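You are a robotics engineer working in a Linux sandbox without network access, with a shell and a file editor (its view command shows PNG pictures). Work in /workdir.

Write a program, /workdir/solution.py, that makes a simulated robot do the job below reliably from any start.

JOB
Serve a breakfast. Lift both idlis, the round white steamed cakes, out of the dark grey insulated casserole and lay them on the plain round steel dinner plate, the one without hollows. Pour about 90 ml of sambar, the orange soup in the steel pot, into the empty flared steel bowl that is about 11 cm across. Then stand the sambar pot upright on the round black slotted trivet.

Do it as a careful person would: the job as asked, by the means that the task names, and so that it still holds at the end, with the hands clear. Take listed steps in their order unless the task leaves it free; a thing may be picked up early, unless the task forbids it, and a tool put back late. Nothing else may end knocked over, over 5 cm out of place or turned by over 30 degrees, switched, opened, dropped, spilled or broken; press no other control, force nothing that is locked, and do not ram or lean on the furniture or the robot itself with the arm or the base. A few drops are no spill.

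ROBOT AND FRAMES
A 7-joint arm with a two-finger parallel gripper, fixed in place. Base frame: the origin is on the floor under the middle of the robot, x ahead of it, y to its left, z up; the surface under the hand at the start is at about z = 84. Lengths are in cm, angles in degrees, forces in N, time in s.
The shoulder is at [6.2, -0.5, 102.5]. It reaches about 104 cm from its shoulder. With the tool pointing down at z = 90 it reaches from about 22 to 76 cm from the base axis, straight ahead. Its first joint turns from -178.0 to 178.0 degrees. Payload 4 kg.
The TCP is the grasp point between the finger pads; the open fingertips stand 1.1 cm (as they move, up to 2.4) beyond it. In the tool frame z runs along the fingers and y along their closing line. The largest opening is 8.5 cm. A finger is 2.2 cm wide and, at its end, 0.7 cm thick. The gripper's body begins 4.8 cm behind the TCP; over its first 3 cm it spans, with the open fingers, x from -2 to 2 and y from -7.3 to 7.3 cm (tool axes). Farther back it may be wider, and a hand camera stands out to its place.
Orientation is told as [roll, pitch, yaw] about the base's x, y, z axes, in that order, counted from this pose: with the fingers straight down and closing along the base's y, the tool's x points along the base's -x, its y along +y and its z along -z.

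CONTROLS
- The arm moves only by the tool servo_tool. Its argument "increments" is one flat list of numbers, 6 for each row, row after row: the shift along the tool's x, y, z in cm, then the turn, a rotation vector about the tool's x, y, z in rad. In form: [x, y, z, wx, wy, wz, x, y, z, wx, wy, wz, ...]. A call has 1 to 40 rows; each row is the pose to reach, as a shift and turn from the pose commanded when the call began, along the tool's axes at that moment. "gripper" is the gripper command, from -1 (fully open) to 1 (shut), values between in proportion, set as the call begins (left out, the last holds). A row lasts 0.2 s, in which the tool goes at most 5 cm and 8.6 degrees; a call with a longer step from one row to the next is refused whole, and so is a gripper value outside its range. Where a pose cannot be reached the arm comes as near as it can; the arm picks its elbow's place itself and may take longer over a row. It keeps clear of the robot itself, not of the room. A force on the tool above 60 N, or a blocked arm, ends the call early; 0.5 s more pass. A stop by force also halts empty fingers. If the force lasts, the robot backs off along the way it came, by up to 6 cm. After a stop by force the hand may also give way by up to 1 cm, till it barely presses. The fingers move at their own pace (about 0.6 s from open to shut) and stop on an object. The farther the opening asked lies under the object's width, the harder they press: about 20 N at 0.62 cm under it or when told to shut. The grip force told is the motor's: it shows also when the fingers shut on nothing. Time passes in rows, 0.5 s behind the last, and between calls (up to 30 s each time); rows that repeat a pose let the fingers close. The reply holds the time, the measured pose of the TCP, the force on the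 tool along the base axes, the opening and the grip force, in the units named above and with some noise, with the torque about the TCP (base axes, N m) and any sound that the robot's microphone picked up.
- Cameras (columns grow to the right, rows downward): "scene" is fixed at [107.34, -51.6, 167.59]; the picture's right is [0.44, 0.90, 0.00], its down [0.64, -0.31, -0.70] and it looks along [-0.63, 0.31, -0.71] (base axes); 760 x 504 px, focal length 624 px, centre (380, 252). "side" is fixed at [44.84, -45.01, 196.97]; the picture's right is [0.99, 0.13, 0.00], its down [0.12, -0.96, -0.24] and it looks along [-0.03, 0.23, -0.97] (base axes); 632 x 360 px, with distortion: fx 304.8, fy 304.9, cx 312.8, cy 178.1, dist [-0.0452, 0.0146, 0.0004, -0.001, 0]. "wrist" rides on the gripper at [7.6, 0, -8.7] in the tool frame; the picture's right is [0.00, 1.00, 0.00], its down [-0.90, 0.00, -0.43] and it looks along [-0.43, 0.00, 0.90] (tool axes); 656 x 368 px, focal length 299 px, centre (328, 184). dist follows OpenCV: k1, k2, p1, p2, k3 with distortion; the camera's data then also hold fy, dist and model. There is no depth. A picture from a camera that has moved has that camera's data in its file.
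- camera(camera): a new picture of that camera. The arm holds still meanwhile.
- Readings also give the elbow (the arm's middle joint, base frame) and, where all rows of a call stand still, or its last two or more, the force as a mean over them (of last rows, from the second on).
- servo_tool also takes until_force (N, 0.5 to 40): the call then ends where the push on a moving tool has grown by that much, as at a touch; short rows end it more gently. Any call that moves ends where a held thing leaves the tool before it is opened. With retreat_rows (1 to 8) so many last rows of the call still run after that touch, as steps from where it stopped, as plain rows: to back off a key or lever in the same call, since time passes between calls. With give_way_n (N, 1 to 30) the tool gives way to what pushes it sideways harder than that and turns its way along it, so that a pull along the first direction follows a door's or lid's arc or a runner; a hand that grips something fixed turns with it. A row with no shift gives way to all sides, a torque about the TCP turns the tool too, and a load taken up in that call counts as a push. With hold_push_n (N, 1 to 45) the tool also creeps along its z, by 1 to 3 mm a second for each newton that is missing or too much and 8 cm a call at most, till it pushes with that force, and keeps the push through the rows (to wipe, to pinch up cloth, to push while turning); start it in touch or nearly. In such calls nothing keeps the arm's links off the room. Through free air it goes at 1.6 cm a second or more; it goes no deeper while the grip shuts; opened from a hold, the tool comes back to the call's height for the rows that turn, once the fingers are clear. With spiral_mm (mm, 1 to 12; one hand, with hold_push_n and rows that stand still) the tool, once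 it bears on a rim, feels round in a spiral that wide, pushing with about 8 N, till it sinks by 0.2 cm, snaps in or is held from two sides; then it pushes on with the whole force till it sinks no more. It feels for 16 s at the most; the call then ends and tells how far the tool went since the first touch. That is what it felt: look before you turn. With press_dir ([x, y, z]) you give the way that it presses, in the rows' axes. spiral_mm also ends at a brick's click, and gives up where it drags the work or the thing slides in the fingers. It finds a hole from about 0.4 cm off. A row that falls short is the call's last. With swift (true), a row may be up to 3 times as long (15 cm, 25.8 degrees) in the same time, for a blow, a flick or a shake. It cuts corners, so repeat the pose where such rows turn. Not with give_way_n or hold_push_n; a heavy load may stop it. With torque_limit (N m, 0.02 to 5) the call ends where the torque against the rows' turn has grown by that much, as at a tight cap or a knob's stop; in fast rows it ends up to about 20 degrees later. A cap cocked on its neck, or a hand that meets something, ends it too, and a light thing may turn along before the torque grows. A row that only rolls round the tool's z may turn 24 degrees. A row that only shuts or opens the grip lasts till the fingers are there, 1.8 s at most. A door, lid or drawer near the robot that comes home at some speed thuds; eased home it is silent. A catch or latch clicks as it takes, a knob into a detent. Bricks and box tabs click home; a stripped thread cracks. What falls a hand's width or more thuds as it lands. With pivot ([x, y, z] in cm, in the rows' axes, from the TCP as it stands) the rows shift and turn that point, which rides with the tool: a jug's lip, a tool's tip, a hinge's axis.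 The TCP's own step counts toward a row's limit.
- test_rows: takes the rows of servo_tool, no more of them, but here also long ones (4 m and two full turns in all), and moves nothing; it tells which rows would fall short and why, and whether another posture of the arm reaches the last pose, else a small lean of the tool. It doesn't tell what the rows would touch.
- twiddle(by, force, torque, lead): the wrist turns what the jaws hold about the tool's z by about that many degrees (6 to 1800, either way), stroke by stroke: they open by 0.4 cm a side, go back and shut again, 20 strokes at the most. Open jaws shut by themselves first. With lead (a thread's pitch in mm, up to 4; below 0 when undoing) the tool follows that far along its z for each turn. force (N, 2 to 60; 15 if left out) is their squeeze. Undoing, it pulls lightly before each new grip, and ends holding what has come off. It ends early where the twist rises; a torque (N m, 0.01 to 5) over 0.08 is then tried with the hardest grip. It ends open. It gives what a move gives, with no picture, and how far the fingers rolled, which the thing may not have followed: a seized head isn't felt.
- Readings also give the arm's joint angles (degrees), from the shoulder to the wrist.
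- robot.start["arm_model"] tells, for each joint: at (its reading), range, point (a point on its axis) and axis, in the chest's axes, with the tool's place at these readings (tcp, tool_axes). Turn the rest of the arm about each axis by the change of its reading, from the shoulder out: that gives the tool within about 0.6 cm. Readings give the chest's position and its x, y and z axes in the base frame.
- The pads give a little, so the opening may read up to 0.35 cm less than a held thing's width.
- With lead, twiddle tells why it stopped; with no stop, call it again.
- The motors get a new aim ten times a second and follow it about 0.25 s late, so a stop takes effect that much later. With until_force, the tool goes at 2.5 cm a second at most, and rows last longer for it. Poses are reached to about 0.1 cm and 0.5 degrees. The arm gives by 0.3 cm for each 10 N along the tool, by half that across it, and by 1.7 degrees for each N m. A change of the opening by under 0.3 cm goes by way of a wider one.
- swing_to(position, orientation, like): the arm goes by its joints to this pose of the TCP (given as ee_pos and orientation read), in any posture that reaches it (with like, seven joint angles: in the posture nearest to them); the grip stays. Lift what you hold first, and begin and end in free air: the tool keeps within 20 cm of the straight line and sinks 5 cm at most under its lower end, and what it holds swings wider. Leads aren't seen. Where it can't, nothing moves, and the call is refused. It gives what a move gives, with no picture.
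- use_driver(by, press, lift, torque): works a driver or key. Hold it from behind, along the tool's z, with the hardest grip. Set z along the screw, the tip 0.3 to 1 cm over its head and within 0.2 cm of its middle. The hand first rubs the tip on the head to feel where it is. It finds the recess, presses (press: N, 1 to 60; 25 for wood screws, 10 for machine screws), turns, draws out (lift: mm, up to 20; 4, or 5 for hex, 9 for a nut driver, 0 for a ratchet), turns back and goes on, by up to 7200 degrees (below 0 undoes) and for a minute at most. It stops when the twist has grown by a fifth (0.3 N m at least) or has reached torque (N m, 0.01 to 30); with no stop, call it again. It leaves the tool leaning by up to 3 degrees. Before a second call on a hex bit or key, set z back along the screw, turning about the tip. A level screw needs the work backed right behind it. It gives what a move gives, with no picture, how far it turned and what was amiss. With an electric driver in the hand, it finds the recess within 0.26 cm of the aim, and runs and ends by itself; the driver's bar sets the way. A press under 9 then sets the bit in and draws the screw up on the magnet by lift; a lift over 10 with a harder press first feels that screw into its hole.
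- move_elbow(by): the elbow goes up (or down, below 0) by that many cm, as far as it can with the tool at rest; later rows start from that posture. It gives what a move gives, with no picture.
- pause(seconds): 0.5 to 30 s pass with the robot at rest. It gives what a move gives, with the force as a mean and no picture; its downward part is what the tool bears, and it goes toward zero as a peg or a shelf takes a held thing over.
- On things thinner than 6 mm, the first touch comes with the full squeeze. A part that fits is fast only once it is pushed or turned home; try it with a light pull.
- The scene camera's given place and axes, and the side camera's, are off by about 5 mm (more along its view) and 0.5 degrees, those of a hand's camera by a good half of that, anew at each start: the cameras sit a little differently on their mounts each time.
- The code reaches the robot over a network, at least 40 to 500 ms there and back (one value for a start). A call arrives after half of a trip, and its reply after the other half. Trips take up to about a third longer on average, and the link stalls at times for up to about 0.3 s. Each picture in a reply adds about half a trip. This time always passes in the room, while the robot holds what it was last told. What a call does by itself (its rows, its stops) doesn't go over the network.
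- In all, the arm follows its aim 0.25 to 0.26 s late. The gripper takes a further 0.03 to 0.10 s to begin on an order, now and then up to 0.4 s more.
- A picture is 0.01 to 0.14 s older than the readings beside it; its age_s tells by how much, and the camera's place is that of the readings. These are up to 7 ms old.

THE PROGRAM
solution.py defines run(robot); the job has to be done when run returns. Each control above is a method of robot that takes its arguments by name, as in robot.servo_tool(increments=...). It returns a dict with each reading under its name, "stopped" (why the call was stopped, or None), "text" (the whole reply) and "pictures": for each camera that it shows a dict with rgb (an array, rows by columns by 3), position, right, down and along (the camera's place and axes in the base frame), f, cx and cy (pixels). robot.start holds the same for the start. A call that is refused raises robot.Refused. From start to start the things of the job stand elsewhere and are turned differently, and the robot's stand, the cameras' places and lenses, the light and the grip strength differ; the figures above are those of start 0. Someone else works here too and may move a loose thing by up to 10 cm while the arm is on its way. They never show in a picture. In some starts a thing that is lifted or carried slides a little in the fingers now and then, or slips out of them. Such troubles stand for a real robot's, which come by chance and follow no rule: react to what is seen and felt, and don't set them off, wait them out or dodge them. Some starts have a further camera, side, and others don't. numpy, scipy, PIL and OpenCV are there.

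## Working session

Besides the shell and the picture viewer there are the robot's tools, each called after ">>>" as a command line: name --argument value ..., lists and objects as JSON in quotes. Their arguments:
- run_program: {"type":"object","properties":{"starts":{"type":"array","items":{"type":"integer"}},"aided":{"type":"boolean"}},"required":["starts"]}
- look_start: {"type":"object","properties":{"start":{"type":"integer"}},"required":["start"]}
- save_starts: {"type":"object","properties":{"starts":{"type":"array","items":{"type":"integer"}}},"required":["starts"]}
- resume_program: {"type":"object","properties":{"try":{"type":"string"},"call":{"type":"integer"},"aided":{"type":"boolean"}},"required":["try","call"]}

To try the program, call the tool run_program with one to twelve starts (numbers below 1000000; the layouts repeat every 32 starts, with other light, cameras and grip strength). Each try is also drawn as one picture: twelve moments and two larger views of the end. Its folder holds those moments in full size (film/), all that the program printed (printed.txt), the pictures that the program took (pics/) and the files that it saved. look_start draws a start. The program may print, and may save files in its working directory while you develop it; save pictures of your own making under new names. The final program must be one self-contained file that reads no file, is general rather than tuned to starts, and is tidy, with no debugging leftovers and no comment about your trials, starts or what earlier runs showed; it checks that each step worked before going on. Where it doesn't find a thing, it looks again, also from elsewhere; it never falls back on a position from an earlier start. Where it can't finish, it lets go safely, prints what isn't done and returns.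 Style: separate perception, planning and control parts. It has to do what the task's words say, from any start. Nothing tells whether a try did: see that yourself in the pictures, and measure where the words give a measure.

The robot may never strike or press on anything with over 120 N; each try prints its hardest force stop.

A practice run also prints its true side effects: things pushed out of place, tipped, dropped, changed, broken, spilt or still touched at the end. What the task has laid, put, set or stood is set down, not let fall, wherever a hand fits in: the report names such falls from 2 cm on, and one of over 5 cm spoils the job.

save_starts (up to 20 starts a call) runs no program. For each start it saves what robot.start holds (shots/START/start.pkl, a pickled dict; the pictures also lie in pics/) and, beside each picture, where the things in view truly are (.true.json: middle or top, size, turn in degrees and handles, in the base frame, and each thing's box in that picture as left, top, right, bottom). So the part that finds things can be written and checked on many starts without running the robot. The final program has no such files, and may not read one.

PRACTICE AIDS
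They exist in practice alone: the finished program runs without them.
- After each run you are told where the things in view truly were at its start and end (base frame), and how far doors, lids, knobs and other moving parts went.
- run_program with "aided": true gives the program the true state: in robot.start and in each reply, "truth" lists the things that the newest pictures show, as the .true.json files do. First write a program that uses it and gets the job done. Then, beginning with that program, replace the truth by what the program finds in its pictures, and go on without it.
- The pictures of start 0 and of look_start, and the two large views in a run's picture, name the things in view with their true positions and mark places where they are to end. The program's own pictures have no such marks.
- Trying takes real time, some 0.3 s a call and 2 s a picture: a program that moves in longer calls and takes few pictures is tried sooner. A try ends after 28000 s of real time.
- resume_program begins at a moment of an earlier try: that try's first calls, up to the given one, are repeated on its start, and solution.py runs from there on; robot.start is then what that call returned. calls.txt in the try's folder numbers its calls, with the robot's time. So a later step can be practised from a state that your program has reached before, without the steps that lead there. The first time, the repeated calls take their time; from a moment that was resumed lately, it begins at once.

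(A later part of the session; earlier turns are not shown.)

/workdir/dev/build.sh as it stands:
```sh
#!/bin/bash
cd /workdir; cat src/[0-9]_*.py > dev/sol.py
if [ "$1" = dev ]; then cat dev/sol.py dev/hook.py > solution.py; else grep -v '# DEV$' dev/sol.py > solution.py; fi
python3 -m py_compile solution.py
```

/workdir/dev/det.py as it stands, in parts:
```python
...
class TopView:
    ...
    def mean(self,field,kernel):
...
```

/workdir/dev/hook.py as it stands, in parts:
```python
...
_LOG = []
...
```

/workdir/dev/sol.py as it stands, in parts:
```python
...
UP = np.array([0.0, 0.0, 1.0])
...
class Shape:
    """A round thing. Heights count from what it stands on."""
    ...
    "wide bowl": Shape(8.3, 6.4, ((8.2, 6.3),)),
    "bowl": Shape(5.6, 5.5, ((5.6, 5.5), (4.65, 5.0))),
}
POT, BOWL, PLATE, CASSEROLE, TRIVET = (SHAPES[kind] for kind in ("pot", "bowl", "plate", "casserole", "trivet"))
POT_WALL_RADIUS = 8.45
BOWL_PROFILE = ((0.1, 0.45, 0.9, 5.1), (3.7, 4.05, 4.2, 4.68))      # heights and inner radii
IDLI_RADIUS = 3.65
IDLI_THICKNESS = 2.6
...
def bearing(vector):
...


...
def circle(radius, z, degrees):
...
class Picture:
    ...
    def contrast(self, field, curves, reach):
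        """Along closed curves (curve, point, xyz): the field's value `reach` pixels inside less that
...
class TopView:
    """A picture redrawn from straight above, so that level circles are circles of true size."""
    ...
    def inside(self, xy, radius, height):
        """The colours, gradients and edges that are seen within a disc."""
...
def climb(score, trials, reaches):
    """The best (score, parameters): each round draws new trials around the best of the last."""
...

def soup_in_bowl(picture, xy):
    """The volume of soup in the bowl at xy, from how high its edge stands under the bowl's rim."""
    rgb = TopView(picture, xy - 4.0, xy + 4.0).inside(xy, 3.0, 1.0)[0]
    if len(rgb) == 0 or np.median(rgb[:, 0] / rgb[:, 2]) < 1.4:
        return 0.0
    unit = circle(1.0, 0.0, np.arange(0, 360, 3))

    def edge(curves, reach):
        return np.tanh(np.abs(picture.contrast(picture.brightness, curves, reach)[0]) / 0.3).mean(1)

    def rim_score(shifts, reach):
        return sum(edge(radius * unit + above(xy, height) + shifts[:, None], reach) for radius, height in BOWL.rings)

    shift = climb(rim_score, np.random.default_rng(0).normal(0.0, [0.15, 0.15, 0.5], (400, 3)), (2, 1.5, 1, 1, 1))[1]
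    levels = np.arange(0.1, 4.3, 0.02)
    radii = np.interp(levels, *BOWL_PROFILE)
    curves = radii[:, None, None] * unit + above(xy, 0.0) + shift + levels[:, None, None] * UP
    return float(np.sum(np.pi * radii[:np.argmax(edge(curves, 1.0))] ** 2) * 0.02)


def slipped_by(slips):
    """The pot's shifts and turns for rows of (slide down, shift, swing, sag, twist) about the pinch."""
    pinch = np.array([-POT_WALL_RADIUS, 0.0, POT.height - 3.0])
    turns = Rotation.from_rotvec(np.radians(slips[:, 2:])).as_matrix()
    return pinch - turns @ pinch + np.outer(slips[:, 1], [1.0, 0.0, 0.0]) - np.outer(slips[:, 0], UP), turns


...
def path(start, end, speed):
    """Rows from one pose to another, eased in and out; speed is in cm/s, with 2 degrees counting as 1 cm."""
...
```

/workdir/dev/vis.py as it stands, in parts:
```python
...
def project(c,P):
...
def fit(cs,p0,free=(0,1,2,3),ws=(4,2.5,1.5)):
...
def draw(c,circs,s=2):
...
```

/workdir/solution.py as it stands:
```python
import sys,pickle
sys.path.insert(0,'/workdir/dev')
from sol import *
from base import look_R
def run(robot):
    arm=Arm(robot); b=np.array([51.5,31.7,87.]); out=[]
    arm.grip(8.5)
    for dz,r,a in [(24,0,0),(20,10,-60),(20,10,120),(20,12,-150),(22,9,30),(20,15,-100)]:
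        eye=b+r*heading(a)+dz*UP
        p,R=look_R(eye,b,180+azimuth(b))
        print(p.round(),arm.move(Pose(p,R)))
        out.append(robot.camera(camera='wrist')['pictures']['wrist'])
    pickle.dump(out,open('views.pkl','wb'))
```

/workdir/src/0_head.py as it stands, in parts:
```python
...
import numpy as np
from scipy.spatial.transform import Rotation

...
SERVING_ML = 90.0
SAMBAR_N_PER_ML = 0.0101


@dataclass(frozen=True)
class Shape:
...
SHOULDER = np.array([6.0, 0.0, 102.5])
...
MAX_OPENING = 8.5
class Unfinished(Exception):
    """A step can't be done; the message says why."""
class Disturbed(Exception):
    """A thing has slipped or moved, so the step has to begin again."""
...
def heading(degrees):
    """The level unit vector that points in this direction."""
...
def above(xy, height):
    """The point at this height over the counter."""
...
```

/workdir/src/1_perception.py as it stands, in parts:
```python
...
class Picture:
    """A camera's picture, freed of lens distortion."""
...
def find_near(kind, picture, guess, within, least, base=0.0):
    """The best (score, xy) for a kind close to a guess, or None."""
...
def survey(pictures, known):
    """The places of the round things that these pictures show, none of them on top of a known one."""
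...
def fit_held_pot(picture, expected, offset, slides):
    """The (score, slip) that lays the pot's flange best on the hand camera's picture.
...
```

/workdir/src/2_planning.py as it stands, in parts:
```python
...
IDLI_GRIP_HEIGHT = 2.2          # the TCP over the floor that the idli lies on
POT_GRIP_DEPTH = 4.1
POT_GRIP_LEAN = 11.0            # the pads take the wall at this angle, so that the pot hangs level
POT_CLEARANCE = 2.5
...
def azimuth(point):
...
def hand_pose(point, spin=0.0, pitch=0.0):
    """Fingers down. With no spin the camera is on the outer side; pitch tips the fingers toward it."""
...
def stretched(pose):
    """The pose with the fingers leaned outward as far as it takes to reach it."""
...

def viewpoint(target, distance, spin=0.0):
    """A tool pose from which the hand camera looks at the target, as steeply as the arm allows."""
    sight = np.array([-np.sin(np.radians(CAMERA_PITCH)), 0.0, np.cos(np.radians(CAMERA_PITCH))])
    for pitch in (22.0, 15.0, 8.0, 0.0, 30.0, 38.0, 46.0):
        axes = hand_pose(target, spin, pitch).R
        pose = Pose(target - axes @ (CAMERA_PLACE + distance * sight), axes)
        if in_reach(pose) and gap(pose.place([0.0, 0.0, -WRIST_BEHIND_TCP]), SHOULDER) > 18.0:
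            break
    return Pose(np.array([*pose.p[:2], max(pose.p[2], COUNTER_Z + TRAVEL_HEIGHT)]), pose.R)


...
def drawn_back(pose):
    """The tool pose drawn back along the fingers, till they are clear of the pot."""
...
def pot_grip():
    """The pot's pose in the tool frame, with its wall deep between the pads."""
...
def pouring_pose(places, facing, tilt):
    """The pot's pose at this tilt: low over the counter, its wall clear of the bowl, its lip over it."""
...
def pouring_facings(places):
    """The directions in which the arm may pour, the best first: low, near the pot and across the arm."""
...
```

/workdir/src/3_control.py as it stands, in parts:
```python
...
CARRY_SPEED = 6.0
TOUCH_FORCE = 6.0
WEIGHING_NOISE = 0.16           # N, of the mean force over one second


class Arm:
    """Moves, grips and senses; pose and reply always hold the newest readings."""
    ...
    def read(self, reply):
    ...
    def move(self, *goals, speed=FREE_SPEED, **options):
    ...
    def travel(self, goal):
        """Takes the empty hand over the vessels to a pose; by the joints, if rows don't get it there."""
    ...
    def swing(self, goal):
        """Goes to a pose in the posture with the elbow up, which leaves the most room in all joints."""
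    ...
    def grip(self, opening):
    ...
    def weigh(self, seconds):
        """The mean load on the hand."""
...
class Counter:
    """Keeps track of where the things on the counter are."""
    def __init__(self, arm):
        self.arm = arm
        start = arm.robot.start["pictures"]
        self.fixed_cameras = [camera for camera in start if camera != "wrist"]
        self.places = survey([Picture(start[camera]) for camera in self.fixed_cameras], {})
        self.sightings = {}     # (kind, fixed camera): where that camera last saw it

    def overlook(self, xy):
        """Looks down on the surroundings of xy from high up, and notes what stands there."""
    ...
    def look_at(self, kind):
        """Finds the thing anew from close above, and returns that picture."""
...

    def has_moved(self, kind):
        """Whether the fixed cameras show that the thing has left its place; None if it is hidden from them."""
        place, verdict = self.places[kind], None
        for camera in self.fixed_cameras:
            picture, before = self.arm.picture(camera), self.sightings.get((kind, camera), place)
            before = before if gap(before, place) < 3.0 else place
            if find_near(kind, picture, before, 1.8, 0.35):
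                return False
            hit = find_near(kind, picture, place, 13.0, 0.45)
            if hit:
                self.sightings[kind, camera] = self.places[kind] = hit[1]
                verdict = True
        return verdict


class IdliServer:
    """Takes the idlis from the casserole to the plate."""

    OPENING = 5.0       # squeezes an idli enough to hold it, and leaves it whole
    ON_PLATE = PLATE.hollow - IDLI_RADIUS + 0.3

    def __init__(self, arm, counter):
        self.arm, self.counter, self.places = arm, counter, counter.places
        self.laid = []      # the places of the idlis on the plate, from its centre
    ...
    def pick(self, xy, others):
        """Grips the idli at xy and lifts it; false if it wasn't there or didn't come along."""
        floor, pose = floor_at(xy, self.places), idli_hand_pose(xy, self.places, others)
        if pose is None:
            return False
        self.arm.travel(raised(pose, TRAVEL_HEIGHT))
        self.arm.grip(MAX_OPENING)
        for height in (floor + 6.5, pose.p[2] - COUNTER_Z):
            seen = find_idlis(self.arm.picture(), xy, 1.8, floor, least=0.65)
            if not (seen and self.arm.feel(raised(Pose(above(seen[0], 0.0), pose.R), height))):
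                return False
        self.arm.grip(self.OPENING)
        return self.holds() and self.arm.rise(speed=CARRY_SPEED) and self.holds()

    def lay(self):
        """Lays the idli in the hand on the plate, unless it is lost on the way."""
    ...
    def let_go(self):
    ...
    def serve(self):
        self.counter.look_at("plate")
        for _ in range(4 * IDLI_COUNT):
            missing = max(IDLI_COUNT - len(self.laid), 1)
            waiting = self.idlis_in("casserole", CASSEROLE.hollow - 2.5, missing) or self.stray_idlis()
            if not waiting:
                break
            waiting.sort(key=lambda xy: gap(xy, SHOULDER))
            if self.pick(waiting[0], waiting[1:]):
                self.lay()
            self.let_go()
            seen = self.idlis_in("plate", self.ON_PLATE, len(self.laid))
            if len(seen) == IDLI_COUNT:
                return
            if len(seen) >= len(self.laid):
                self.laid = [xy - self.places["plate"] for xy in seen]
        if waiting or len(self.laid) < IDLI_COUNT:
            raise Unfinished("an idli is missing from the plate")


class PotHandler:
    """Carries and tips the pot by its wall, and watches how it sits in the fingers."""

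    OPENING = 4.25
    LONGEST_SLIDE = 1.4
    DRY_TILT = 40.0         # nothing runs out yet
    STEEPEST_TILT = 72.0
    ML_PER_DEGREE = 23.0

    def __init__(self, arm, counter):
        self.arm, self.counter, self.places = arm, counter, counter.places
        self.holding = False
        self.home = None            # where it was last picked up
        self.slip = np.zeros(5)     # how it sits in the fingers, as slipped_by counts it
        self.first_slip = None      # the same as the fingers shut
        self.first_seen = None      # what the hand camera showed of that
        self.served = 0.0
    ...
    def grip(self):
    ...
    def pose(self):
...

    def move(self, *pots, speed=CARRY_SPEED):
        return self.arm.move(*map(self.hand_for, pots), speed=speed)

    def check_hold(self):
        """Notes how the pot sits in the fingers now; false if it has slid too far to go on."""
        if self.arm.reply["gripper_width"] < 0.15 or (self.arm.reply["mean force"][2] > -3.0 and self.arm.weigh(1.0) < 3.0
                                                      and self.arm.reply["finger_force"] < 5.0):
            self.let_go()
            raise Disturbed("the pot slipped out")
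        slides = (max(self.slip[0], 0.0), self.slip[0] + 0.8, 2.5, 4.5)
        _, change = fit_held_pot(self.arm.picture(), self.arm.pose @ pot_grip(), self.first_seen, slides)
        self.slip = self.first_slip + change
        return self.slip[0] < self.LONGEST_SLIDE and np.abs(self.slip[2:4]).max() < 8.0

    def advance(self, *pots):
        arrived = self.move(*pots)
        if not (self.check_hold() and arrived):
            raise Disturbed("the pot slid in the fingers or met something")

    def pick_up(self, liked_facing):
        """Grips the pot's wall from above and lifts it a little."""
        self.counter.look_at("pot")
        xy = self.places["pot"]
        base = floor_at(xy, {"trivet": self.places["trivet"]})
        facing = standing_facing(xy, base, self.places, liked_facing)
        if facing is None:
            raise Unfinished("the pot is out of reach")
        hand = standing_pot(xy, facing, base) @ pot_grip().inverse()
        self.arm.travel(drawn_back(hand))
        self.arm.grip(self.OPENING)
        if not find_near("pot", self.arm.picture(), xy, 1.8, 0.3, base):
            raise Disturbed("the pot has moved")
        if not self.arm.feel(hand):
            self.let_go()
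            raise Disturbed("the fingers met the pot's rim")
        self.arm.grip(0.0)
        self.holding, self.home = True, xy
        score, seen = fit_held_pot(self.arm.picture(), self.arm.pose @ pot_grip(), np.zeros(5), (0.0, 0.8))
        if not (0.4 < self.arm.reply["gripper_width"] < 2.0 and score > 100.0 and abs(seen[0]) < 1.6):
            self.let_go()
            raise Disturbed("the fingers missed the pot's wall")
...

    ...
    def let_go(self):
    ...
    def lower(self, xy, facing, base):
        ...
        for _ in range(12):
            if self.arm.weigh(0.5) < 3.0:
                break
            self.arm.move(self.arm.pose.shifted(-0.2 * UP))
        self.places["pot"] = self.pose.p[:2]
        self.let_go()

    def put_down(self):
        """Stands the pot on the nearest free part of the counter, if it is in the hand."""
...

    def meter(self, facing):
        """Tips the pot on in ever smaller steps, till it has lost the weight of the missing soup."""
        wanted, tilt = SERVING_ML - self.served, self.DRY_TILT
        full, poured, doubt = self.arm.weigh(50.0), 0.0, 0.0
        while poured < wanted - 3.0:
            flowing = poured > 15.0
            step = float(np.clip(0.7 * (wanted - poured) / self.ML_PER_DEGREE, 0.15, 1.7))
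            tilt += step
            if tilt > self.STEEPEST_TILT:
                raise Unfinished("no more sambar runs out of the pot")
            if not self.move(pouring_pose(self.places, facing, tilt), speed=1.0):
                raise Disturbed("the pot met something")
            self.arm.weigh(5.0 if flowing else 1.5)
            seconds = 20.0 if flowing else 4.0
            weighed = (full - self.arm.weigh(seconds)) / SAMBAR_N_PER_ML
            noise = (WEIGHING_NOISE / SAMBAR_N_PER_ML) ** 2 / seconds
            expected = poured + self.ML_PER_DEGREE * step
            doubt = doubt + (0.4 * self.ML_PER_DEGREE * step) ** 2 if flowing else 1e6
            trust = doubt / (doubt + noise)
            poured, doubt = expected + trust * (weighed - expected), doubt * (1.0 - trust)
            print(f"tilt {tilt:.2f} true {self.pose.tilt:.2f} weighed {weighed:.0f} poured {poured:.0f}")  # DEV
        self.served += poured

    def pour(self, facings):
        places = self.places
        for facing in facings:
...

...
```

View /workdir/dev/t.jpg

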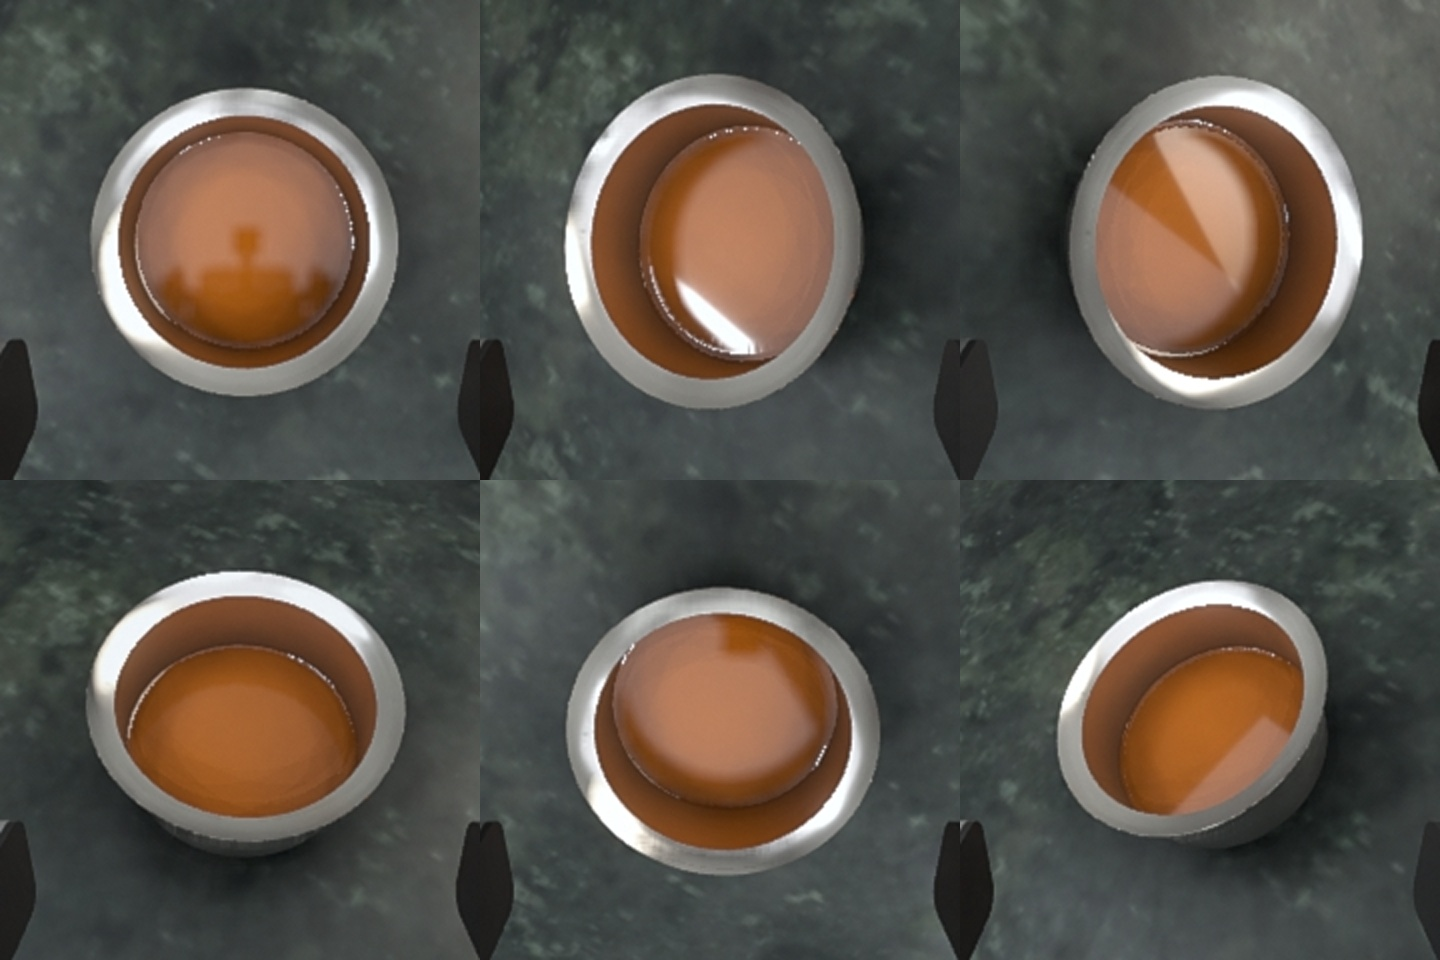

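```bash
cd /workdir && cat > dev/c2.py <<'E'
import pickle,sys,numpy as np,cv2
sys.path.insert(0,'dev')
from vis import *
V=pickle.load(open('runs/018_start0/views.pkl','rb'))
for v in V:
    for k in ('position','right','down','along'): v[k]=np.array(v[k],float)
a=fit(V,[51.5,31.7,89.5,5.6]); print(a)
b=fit(V,[51.5,31.7,89.1,4.65]); print(b)
for z,r in ((85.7,4.5),(86,4.5),(86.3,4.4),(85.4,4.6)):
    c=fit(V,[*a[0][:2],z,r],ws=(3,2,1.5)); print(c)
ims=[]
for v in V:
    u=project(v,np.array([51.5,31.7,87.]))
    x,y=int(u[0])*2,int(u[1])*2
    ims.append(cv2.copyMakeBorder(draw(v,[a[0],b[0],c[0]]),300,300,300,300,cv2.BORDER_CONSTANT)[y+300-240:y+300+240,x+300-240:x+300+240])
cv2.imwrite('dev/t.jpg',np.vstack([np.hstack(ims[:3]),np.hstack(ims[3:6])]))
E
python3 dev/c2.py
```

```text
(array([51.56, 31.65, 89.25,  5.65]), 0.25, 1070)
(array([51.55, 31.65, 88.85,  4.73]), 0.25, 1077)
(array([51.6 , 31.66, 85.8 ,  4.61]), 0.44, 809)
(array([51.6 , 31.66, 85.8 ,  4.61]), 0.44, 804)
(array([51.6 , 31.66, 85.82,  4.6 ]), 0.42, 813)
(array([51.59, 31.67, 85.76,  4.63]), 0.43, 816)
```

View /workdir/dev/t.jpg

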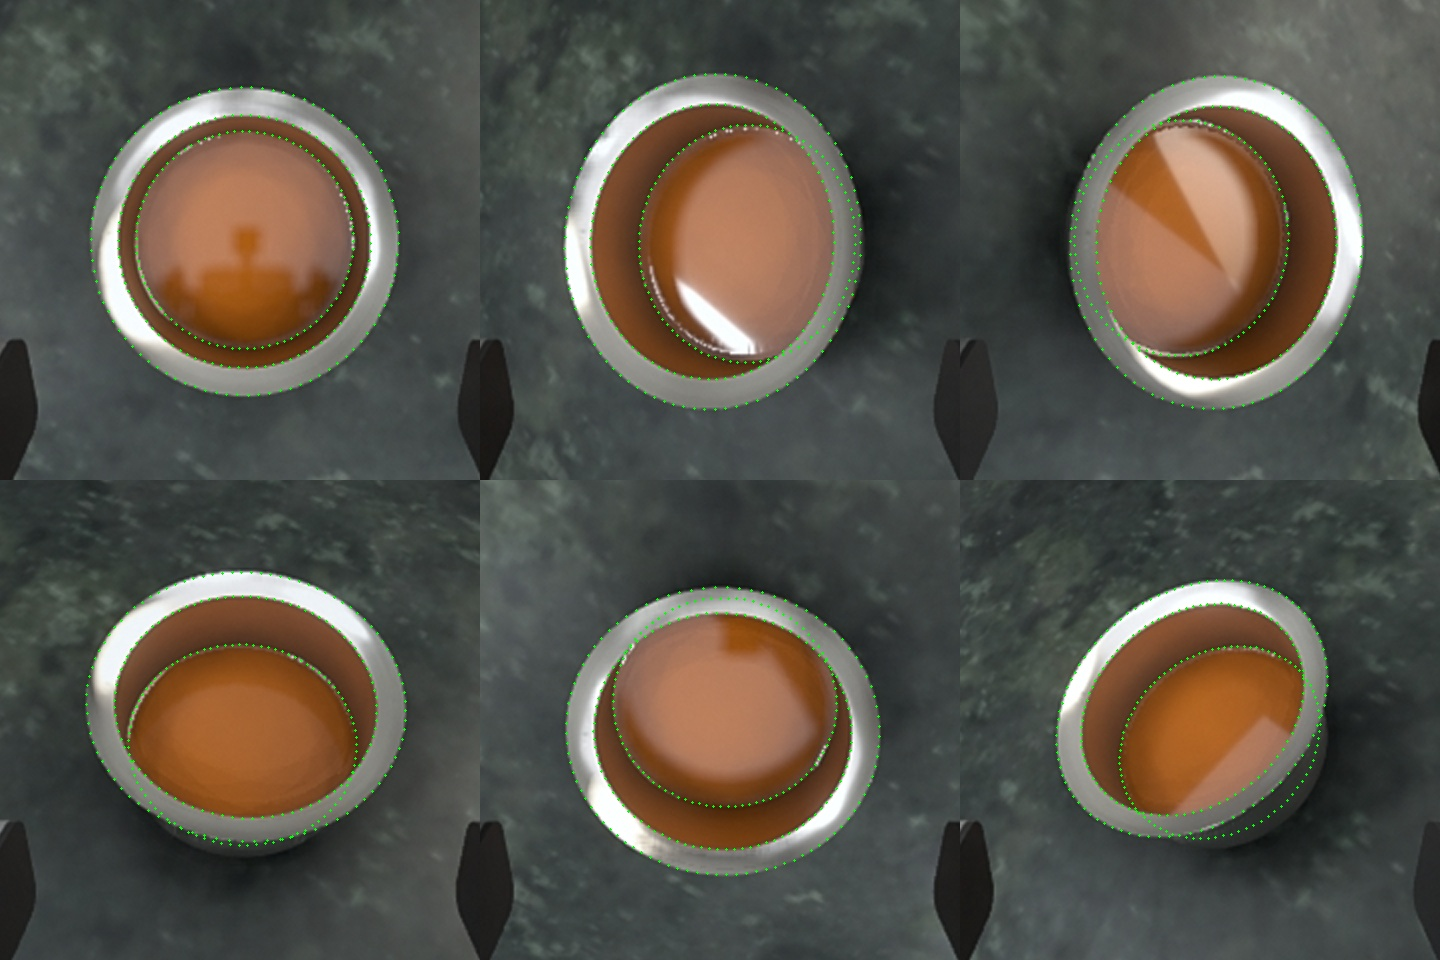

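```bash
cd /workdir && for s in 0 22 10 23; do echo == $s; grep -E "^tilt" runs/017_start$s/trace.txt | awk '{printf "%s/%s/%s/%s  ", $2,$4,$6,$8} END{print ""}'; done; grep "hold " runs/017_start22/trace.txt | grep -v "^#"; python3 - <<'E'
import json
t=json.load(open('/workdir/shots/0/pics/000_scene.true.json')) if __import__('os').path.exists('/workdir/shots/0/pics/000_scene.true.json') else None
if t is None:
    import glob; f=glob.glob('/workdir/shots/0/**/*true.json',recursive=True); print(f); t=json.load(open(f[0]))
for x in (t if isinstance(t,list) else t['things']): print({k:v for k,v in x.items() if k!='box'})
E
```

```text
== 0
41.70/41.85/-4/-4  43.40/43.33/-18/-18  45.10/45.15/8/8  46.80/46.94/-0/-0  48.50/48.42/14/14  50.20/50.02/12/12  51.90/52.11/42/42  53.36/53.31/95/94  
== 22
41.70/41.55/2/2  43.40/43.51/-4/-4  45.10/45.04/-6/-6  46.80/46.72/-6/-6  48.50/48.56/13/13  50.20/50.14/3/3  51.90/52.13/4/4  53.60/53.43/28/28  55.30/55.26/87/86  55.45/55.26/97/93  
== 10
41.70/41.95/11/11  43.40/43.14/-3/-3  45.10/45.18/-2/-2  46.80/46.74/-1/-1  48.50/48.58/-9/-9  50.20/50.19/-2/-2  51.90/51.98/18/18  53.60/53.68/47/47  54.90/54.70/69/69  55.52/55.68/86/85  55.67/55.60/87/88  
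== 23
41.70/41.78/7/7  43.40/43.29/-4/-4  45.10/45.37/12/12  46.80/46.79/3/3  48.50/48.48/-5/-5  50.20/49.99/0/0  51.90/51.99/18/18  53.60/53.80/55/55  54.66/54.69/77/77  55.06/54.69/86/86  55.21/55.29/86/88  
    hold True [-0.07 -0.03 -0.64 -0.14  6.51] tilt 0.6 true tilt 1 err [-0.2 -0.1  0. ]
    hold True [-0.04 -0.03 -0.16 -0.32  6.79] tilt 0.7 true tilt 1 err [-0.3  0.   0. ]
    hold True [-0.02 -0.    1.23 -0.75  7.9 ] tilt 1.5 true tilt 1 err [-0.5  0.1  0.1]
    hold True [-0.02  0.02  0.31 -1.01  6.67] tilt 14.2 true tilt 14 err [-0.2  0.1  0. ]
    hold True [ 0.01  0.02  0.48 -1.1   6.89] tilt 27.2 true tilt 27 err [-0.3  0.1  0. ]
    hold True [ 0.12  0.04 -1.33  0.59  5.96] tilt 41.7 true tilt 40 err [-0.1 -0.2 -0.2]
    hold True [-0.02  0.01  1.41 -0.48  7.93] tilt 2.6 true tilt 2 err [-0.5  0.1  0. ]
    hold True [ 0.01 -0.03  0.37  0.1   7.29] tilt 1.0 true tilt 2 err [-0.3 -0.  -0.1]
    hold True [ 0.02 -0.06  0.45  0.06  7.35] tilt 0.1 true tilt 2 err [-0.3  0.  -0.1]
    hold True [ 0.01 -0.06  0.46 -0.13  7.31] tilt 0.3 true tilt 2 err [-0.3  0.2 -0. ]
{'name': 'idli', 'centre': [70.9, -24.6, 86.5], 'corners': [[74.4, -24.6, 86.4], [70.7, -20.9, 86.4], [67.0, -24.6, 86.2], [70.7, -28.3, 86.3]], 'top_z': 87.8}
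{'name': 'steel plate', 'top': [41.4, -58.0, 84.1], 'size': [14.5, 14.5], 'yaw': 86.0}
{'name': 'idli', 'centre': [70.7, -33.5, 86.5], 'corners': [[74.0, -33.7, 86.4], [70.6, -30.0, 86.5], [67.3, -33.7, 86.2], [70.6, -37.4, 86.1]], 'top_z': 87.7}
{'name': 'sambar pot', 'centre': [49.9, 4.3, 89.4], 'size': [19.4, 19.4, 10.9], 'yaw': 94.0, 'tilt': 0, 'foot_top_z': [84.0, 94.9]}
{'name': 'flared coffee bowl', 'centre': [51.5, 31.7, 86.7], 'size': [11.2, 11.2, 5.5], 'yaw': 25.0, 'tilt': 0, 'foot_top_z': [84.0, 89.5]}
{'name': 'trivet', 'top': [37.1, -19.6, 85.8], 'size': [12.2, 12.2], 'yaw': 5.0}
```

```bash
cd /workdir
python3 - <<'E'
import re
p='/workdir/src/1_perception.py'; s=open(p).read()
s=s.rstrip('\n')+'''


class PourGauge:
    """How much soup has left the pot, as a belief over amounts that tipping and weighing refine.

    An amount below zero tells how far the soup still is from the lip."""

    AMOUNTS = np.arange(-600.0, 400.0)

    def __init__(self):
        self.belief = (self.AMOUNTS < 0.0).astype(float)

    def tipped(self, degrees):
        gain = ML_PER_DEGREE * degrees
        self.belief = gaussian_filter1d(np.interp(self.AMOUNTS - gain, self.AMOUNTS, self.belief), 1.5 + 0.3 * gain)

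    def weighed(self, loss, seconds):
        misfit = (np.maximum(self.AMOUNTS, 0.0) * SAMBAR_N_PER_ML - loss) / WEIGHING_NOISE
        self.belief = (self.belief / self.belief.sum() + 1e-6) * np.exp(-0.5 * seconds * misfit ** 2) + 1e-30

    @property
    def poured(self):
        return float(np.average(np.maximum(self.AMOUNTS, 0.0), weights=self.belief))
'''
open(p,'w').write(s)
p='/workdir/src/0_head.py'; s=open(p).read()
s=s.replace("from scipy.spatial","from scipy.ndimage import gaussian_filter1d\nfrom scipy.spatial")
s=s.replace("SAMBAR_N_PER_ML = 0.0101\n","SAMBAR_N_PER_ML = 0.0101\nML_PER_DEGREE = 24.0        # what the pot gives for each degree of tilt, once it runs\nWEIGHING_NOISE = 0.16       # of the mean force over one second\n")
open(p,'w').write(s)
p='/workdir/src/2_planning.py'; s=open(p).read()
s=s.replace('''def viewpoint(target, distance, spin=0.0):
    """A tool pose from which the hand camera looks at the target, as steeply as the arm allows."""''','''def viewpoint(target, distance, spin=0.0, pitches=STEEP_VIEW):
    """A tool pose from which the hand camera looks at the target, with the first pitch that the arm allows."""''')
s=s.replace("for pitch in (22.0, 15.0, 8.0, 0.0, 30.0, 38.0, 46.0):","for pitch in pitches:")
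s=s.replace("POT_GRIP_DEPTH = 4.1\n","STEEP_VIEW = (22.0, 15.0, 8.0, 0.0, 30.0, 38.0, 46.0)\nSLANTED_VIEW = (-5.0, 0.0, 52.0, 46.0)\nPOT_GRIP_DEPTH = 4.1\n")
open(p,'w').write(s)
p='/workdir/src/3_control.py'; s=open(p).read()
s=s.replace("WEIGHING_NOISE = 0.16           # N, of the mean force over one second\n","")
a=s.index("    def meter(self, facing):"); b=s.index("    def pour(self, facings):")
s=s[:a]+'''    def meter(self, facing):
        """Tips the pot on in ever smaller steps, till it has lost the weight of the missing soup."""
        before, gauge = self.served, PourGauge()
        full, steepest = self.arm.weigh(50.0), self.pose.tilt
        while self.served < SERVING_ML - 3.5:
            tilt = steepest + np.clip(0.65 * (SERVING_ML - self.served) / ML_PER_DEGREE, 0.2, 1.2)
            if tilt > self.STEEPEST_TILT:
                raise Unfinished("no more sambar runs out of the pot")
            if not self.move(pouring_pose(self.places, facing, tilt), speed=1.0):
                raise Disturbed("the pot met something")
            slip = self.seen_slip()
            if abs(slip[0] - self.slip[0]) > 0.6:
                self.slip = slip
                raise Disturbed("the pot slid in the fingers")
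            self.arm.weigh(3.0)
            gauge.tipped(max(self.pose.tilt - steepest, 0.0))
            steepest = max(self.pose.tilt, steepest)
            gauge.weighed(full - self.arm.weigh(4.0), 4.0)
            if gauge.poured > 8.0:
                gauge.weighed(full - self.arm.weigh(15.0), 15.0)
            self.served = before + gauge.poured
            print(f"tilt {tilt:.2f} true {self.pose.tilt:.2f} weighed {(full + self.arm.reply['mean force'][2]) / SAMBAR_N_PER_ML:.0f} poured {gauge.poured:.0f}")  # DEV

'''+s[b:]
a=s.index("    def move(self, *pots, speed=CARRY_SPEED):"); b=s.index("    def advance(self, *pots):")
s=s[:a]+'''    def move(self, *pots, speed=CARRY_SPEED):
        """Takes the pot through these poses; false if it was stopped."""
        arrived = self.arm.move(*map(self.hand_for, pots), speed=speed)
        doubtful = not arrived or self.arm.reply["gripper_width"] < self.THINNEST_HOLD
        if doubtful and self.arm.weigh(1.0) < self.BORNE and self.arm.reply["gripper_width"] < self.THINNEST_HOLD:
            self.let_go()
            raise Disturbed("the pot slipped out")
        return arrived

    def seen_slip(self):
        slides = (max(self.slip[0], 0.0), self.slip[0] + 0.8, 2.5, 4.5)
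        return self.first_slip + fit_held_pot(self.arm.picture(), self.arm.pose @ pot_grip(), self.first_seen, slides)[1]

    def check_hold(self):
        """Notes how the pot sits in the fingers now; false if it has slid too far to go on."""
        self.slip = self.seen_slip()
        return self.slip[0] < self.LONGEST_SLIDE and np.abs(self.slip[2:4]).max() < 8.0

'''+s[b:]
s=s.replace('''    DRY_TILT = 40.0         # nothing runs out yet
    STEEPEST_TILT = 72.0
    ML_PER_DEGREE = 23.0
''','''    THINNEST_HOLD = 0.4     # the flat pads stand farther apart than this on the curved wall
    BORNE = 3.0             # with less load than this, something else bears the pot
    DRY_TILT = 42.0         # nothing runs out yet
    STEEPEST_TILT = 72.0
''')
s=s.replace("if not (0.4 < self.arm.reply","if not (self.THINNEST_HOLD < self.arm.reply").replace("if self.arm.weigh(0.5) < 3.0:","if self.arm.weigh(0.5) < self.BORNE:")
s=s.replace('''        self.arm.grip(self.OPENING)
        self.holding = False
        self.arm.move(stretched(drawn_back(self.arm.pose)), speed=CARRY_SPEED)
''','''        self.holding, self.places["pot"] = False, self.pose.p[:2]
        self.arm.grip(self.OPENING)
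        self.arm.move(stretched(drawn_back(self.arm.pose)), speed=CARRY_SPEED)
        self.arm.grip(MAX_OPENING)
''').replace('''        self.places["pot"] = self.pose.p[:2]
        self.let_go()
''','''        self.let_go()
''')
a=s.index("    def has_moved(self, kind):"); b=s.index("class IdliServer:")
s=s[:a]+'''    def has_moved(self, kind):
        """Whether the fixed cameras show that the thing has left its place; false also if it is hidden from them."""
        place, moved = self.places[kind], False
        for camera, earlier in list(self.overviews.items()):
            picture, before = self.arm.picture(camera), find_near(kind, earlier, place, 3.0, 0.35)
            if find_near(kind, picture, before[1] if before else place, 1.8, 0.35):
                self.places[kind] = place
                return False
            hit = find_near(kind, picture, place, 13.0, 0.45)
            if hit:
                self.overviews[camera], self.places[kind], moved = picture, hit[1], True
        return moved


'''+s[b:]
s=s.replace('''        start = arm.robot.start["pictures"]
        self.fixed_cameras = [camera for camera in start if camera != "wrist"]
        self.places = survey([Picture(start[camera]) for camera in self.fixed_cameras], {})
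        self.sightings = {}     # (kind, fixed camera): where that camera last saw it
''','''        self.overviews = {camera: Picture(data) for camera, data in arm.robot.start["pictures"].items()
                          if camera != "wrist"}
        self.places = survey(self.overviews.values(), {})
''').replace("for camera in self.fixed_cameras]","for camera in self.overviews]")
open(p,'w').write(s)
E
dev/build.sh dev
cat >> solution.py <<'E'

def _plain_run(robot):
    global SERVING_ML
    arm = Arm(robot); counter = Counter(arm); pot = PotHandler(arm, counter); places = counter.places
    arm.swing(hand_pose(above(SHOULDER[:2] + 45.0 * heading(0.0)[:2], 32.0)))
    counter.overlook((places["pot"] + places["bowl"]) / 2 + [8.0, 0.0])
    counter.look_at("trivet")
    out = []
    def views():
        counter.look_at("bowl"); vs = [_LOG[-1][2]["pictures"]["wrist"]]
        for spin, pitches in ((0, SLANTED_VIEW), (80, SLANTED_VIEW), (-80, SLANTED_VIEW), (0, (52., 46.))):
            arm.travel(viewpoint(above(places["bowl"], 5.5), 22.0, spin, pitches)); arm.picture(); vs.append(_LOG[-1][2]["pictures"]["wrist"])
        out.append((pot.served, places["bowl"], vs, arm.weigh(0.5)))
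    views()
    for SERVING_ML in (40.0, 90.0, 105.0, 190.0):
        facings = pouring_facings(places)
        pot.pick_up(facings[0] - azimuth(places["bowl"]) + azimuth(places["pot"]))
        a = arm.weigh(60.0)
        pot.pour(facings)
        b = arm.weigh(60.0)
        pot.put_down()
        print("served", pot.served, "level weighing", a, b, (a - b) / SAMBAR_N_PER_ML)
        views()
    _pickle.dump(out, open("views.pkl", "wb"))
E
python3 -m py_compile solution.py
```

```text
(no output)
```

>>> run_program --starts '[6]' --aided true

```text
start 6: the program ran to its end; ended at 2114 s after 539 calls; force stops 0; side effects: none; picture: runs/019_start6/film.png
truly, at the start (base frame, cm): idli middle [65.9, -19.6, 86.5]; steel plate top [36.1, -51.8, 84.1], turned -96.0 degrees; idli middle [65.7, -28.5, 86.5]; sambar pot middle [35.5, 8.2, 89.4], turned 13.0 degrees; flared coffee bowl middle [42.1, 50.7, 86.7], turned 63.0 degrees; trivet top [36.0, -14.0, 85.8], turned -90.0 degrees; trivet middle [36.0, -14.0, 84.9], turned -90.0 degrees; small idli plate middle [69.6, 2.9, 86.2], turned -90.0 degrees
truly, at the end (base frame, cm): idli middle [65.9, -19.6, 86.5]; steel plate top [36.1, -51.8, 84.1], turned -96.0 degrees; idli middle [65.7, -28.5, 86.5]; sambar pot middle [54.7, 40.6, 89.4], turned 109.0 degrees; flared coffee bowl middle [42.1, 50.7, 86.7], turned 63.0 degrees; trivet top [36.0, -14.0, 85.8], turned -90.0 degrees; water bowl middle [62.0, 65.0, 87.2], turned -90.0 degrees
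served 36.94228031916149 level weighing 9.155000000000001 8.754999999999999 39.60396039603982
served 90.60113936879503 level weighing 8.77 8.215 54.95049504950492
served 102.73014839568576 level weighing 8.24 8.155000000000001 8.415841584158324
served 188.6003744116715 level weighing 8.14 7.234999999999999 89.60396039603972
```

```bash
cd /workdir; grep -E "^tilt|^served" runs/019_start6/trace.txt | awk '/^served/{print ""; next}{printf "%s/%s/%s/%s  ", $2,$4,$6,$8}'; cat > dev/c3.py <<'E'
import pickle,sys,numpy as np,cv2
sys.path.insert(0,'dev')
from vis import *
O=pickle.load(open('runs/019_start6/views.pkl','rb'))
rows=[]
for served,xy,V,_ in O:
    for v in V:
        for k in ('position','right','down','along'): v[k]=np.array(v[k],float)
    a=fit(V,[*xy,89.5,5.6],ws=(6,4,2.5,1.5)); b=fit(V,[*a[0][:2],a[0][2]-.4,4.68])
    h=0.3+served/60
    c=fit(V,[*a[0][:2],a[0][2]-5.5+h,4.58],ws=(4,3,2,1.5))
    print(round(served),a,b,c,'depth',round(a[0][2]-c[0][2],2))
    ims=[]
    for v in V:
        u=project(v,np.array([*xy,87.]))
        x,y=int(u[0]),int(u[1])
        ims.append(cv2.resize(cv2.copyMakeBorder(v['rgb'][:,:,::-1],150,150,150,150,cv2.BORDER_CONSTANT)[y+150-95:y+150+95,x+150-95:x+150+95],(250,250),interpolation=cv2.INTER_CUBIC))
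    rows.append(np.hstack(ims))
cv2.imwrite('dev/t.jpg',np.vstack(rows))
E
python3 dev/c3.py
```

```text
43.66/43.43/0/0  44.52/44.62/6/0  45.70/45.64/4/0  46.72/46.71/6/0  47.79/47.74/-6/0  48.82/48.80/-3/0  49.89/50.11/-7/0  51.19/51.12/29/27  51.47/51.33/20/24  51.77/51.90/39/37  
45.38/45.57/2/0  46.77/46.67/1/0  47.87/48.07/-12/0  49.27/49.27/-3/0  50.47/50.47/9/1  51.67/51.47/-1/0  52.67/52.87/3/0  54.07/54.17/27/26  54.90/54.87/36/36  55.33/55.47/54/54  
42.71/42.71/1/0  43.10/43.21/8/0  43.59/43.61/12/1  43.96/43.91/-7/0  44.30/44.31/4/0  44.69/44.90/0/0  45.29/45.20/10/0  45.58/45.51/-7/0  45.89/45.81/9/0  46.19/46.10/7/0  46.48/46.70/-2/0  47.09/46.70/4/0  47.09/47.50/3/0  47.89/47.70/-5/0  48.09/48.00/10/0  48.38/48.70/-9/0  49.09/48.90/14/0  49.28/49.40/0/0  49.79/49.60/-3/0  49.99/50.30/-3/0  50.69/50.30/-2/0  50.69/51.00/-8/0  51.39/51.10/9/0  51.49/51.80/1/0  52.18/51.90/3/0  52.28/52.49/6/0  52.88/52.70/-3/0  53.08/53.29/2/0  53.68/53.79/0/0  54.18/53.79/5/0  54.18/54.39/13/1  54.75/54.99/6/0  55.37/54.99/5/0  55.37/55.49/19/6  55.71/55.59/11/12  
41.01/41.10/-0/0  42.30/42.30/-9/0  43.50/43.60/-2/0  44.80/44.80/7/0  46.00/45.80/-6/0  47.00/47.10/1/0  48.30/48.40/0/0  49.60/49.40/4/0  50.60/50.60/-5/0  51.80/51.90/-2/0  53.10/53.39/-1/0  54.59/54.29/24/23  55.49/55.59/47/48  56.66/56.49/67/66  57.07/57.29/79/80  57.50/57.19/78/79  57.52/57.59/87/86  
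0 (array([41.99, 50.85, 89.23,  5.62]), 0.25, 693) (array([41.99, 50.86, 88.83,  4.7 ]), 0.24, 707) (array([41.94, 50.94, 84.5 ,  4.3 ]), 0.41, 566) depth 4.73
37 (array([42.01, 50.84, 89.23,  5.62]), 0.24, 661) (array([42.  , 50.85, 88.82,  4.7 ]), 0.25, 709) (array([42.01, 50.91, 84.97,  4.56]), 0.44, 600) depth 4.26
91 (array([42.01, 50.84, 89.25,  5.61]), 0.25, 679) (array([42.  , 50.85, 88.86,  4.69]), 0.24, 707) (array([41.99, 50.89, 85.64,  4.65]), 0.47, 599) depth 3.61
103 (array([42.  , 50.85, 89.23,  5.62]), 0.25, 665) (array([42.  , 50.86, 88.83,  4.7 ]), 0.25, 697) (array([42.  , 50.92, 85.89,  4.62]), 0.46, 589) depth 3.34
189 (array([42.01, 50.86, 89.25,  5.61]), 0.24, 679) (array([42.  , 50.86, 88.84,  4.69]), 0.24, 705) (array([42.04, 50.9 , 87.44,  4.57]), 0.5, 623) depth 1.81
```

View /workdir/dev/t.jpg

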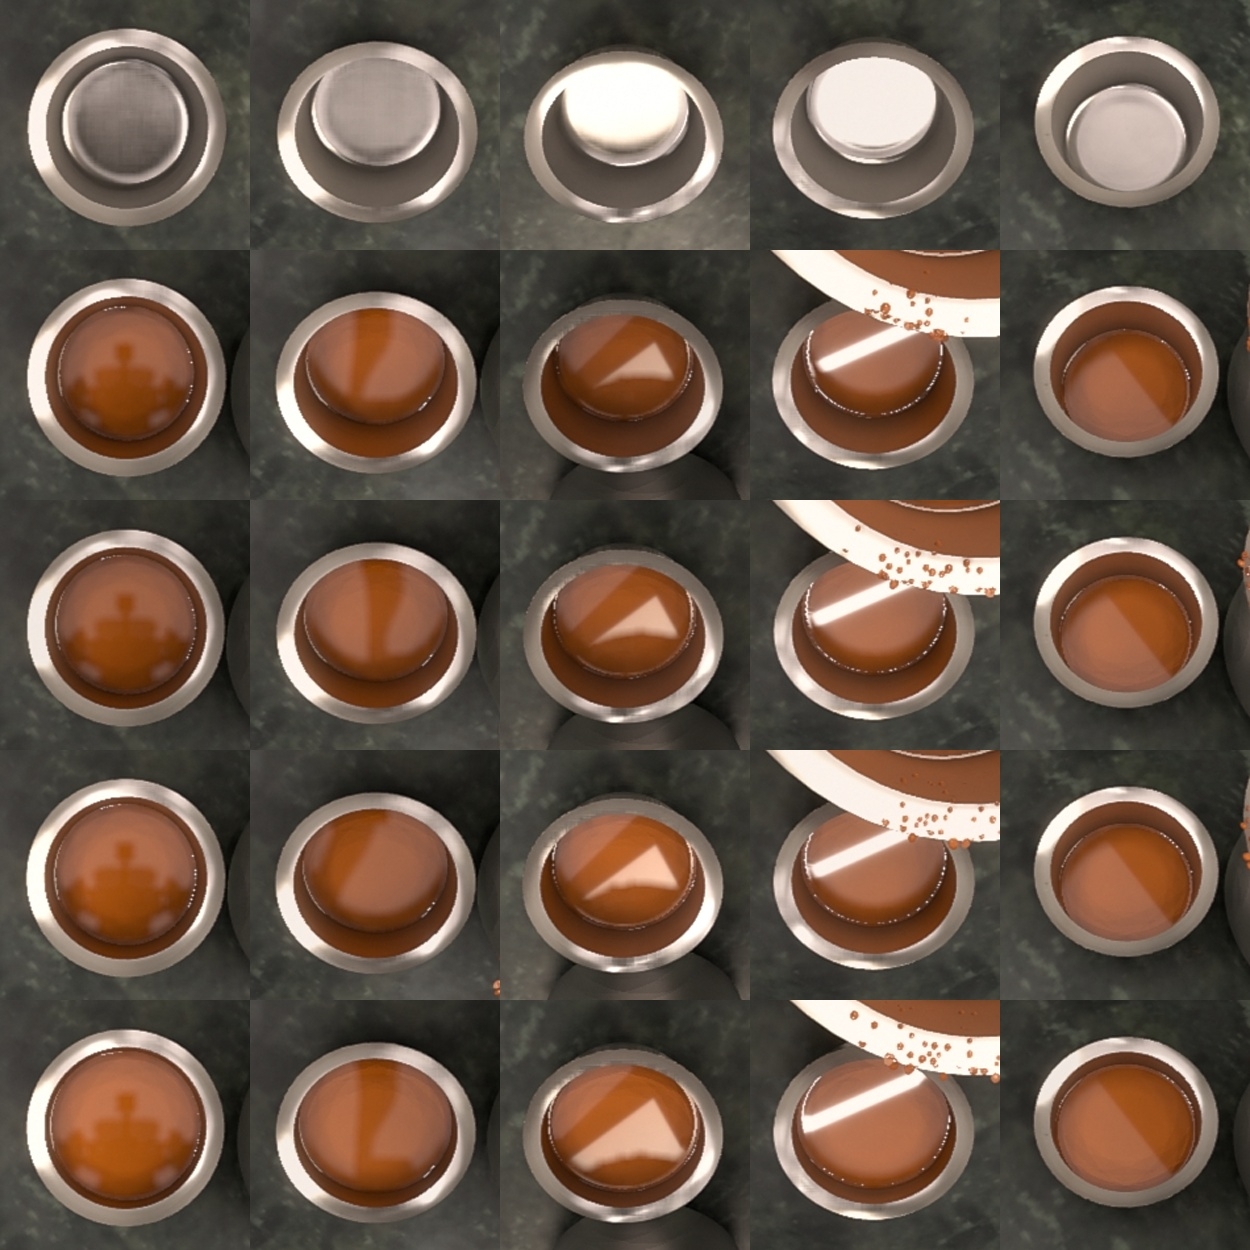

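```bash
cd /workdir
python3 - <<'E'
p='/workdir/src/1_perception.py'; s=open(p).read()
a=s.index("def soup_in_bowl"); b=s.index("def slipped_by")
s=s[:a]+'''def soup_in_bowl(picture, xy):
    """The volume of soup in the bowl at xy, from how deep under the rim it meets the far wall."""
    rgb = TopView(picture, xy - 4.0, xy + 4.0).inside(xy, 3.5, BOWL.height)[0]
    if len(rgb) == 0 or np.median(rgb[:, 0] / rgb[:, 2]) < 1.5:
        return 0.0
    unit = circle(1.0, 0.0, np.arange(0, 360, 3))

    def edge(curves, reach):
        return np.tanh(np.abs(picture.contrast(picture.brightness, curves, reach)[0]) / 0.3)

    def rim_score(shifts, reach):
        rings = (radius * unit + above(xy, height) + shifts[:, None] for radius, height in BOWL.rings)
        return sum(edge(ring, reach).mean(1) for ring in rings)

    shift = climb(rim_score, np.random.default_rng(0).normal(0.0, [0.25, 0.25, 0.5], (500, 3)), (3, 2, 1.5, 1, 1, 1))[1]
    volumes = np.arange(5.0, 225.0)
    levels = np.interp(volumes, *BOWL_LEVELS)
    curves = BOWL_INNER_RADIUS * unit + above(xy, 0.0) + shift + levels[:, None, None] * UP
    far = unit @ heading(bearing(above(xy, 0.0) - picture.eye)) > 0.3
    return float(volumes[np.argmax(edge(curves, 1.0)[:, far].mean(1))])


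'''+s[b:]
open(p,'w').write(s)
p='/workdir/src/0_head.py'; s=open(p).read()
s=s.replace("BOWL_PROFILE = ((0.1, 0.45, 0.9, 5.1), (3.7, 4.05, 4.2, 4.68))      # heights and inner radii\n","BOWL_INNER_RADIUS = 4.6\nBOWL_LEVELS = ((0.0, 275.0), (0.53, 5.0))       # volumes, and the heights at which they wet the wall\n")
s=s.replace('"bowl": Shape(5.6, 5.5, ((5.6, 5.5), (4.65, 5.0)))','"bowl": Shape(5.6, 5.5, ((5.6, 5.5), (4.68, 5.1)))').replace("SAMBAR_N_PER_ML = 0.0101","SAMBAR_N_PER_ML = 0.01")
open(p,'w').write(s)
E
dev/build.sh dev; cat > dev/c4.py <<'E'
import pickle,sys,numpy as np,cv2
sys.path.insert(0,'dev')
from sol import *
O=pickle.load(open('runs/019_start6/views.pkl','rb'))
for (served,xy,V,_),w in zip(O,(0,39,92,100,190)):
    print(w,[soup_in_bowl(Picture(v),xy) for v in V],[soup_in_bowl(Picture(v),xy+[.3,-.3]) for v in V])
V=pickle.load(open('runs/018_start0/views.pkl','rb'))
print(94,[soup_in_bowl(Picture(v),np.array([51.55,31.65])) for v in V])
E
python3 dev/c4.py
```

```text
0 [0.0, 0.0, 0.0, 0.0, 0.0] [0.0, 0.0, 0.0, 0.0, 0.0]
39 [11.0, 39.0, 15.0, 29.0, 49.0] [10.0, 39.0, 16.0, 28.0, 48.0]
92 [74.0, 81.0, 73.0, 86.0, 101.0] [77.0, 92.0, 72.0, 86.0, 100.0]
100 [88.0, 94.0, 85.0, 96.0, 111.0] [92.0, 94.0, 85.0, 95.0, 110.0]
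190 [177.0, 178.0, 173.0, 184.0, 195.0] [182.0, 178.0, 173.0, 184.0, 195.0]
94 [63.0, 90.0, 94.0, 98.0, 92.0, 93.0]
```

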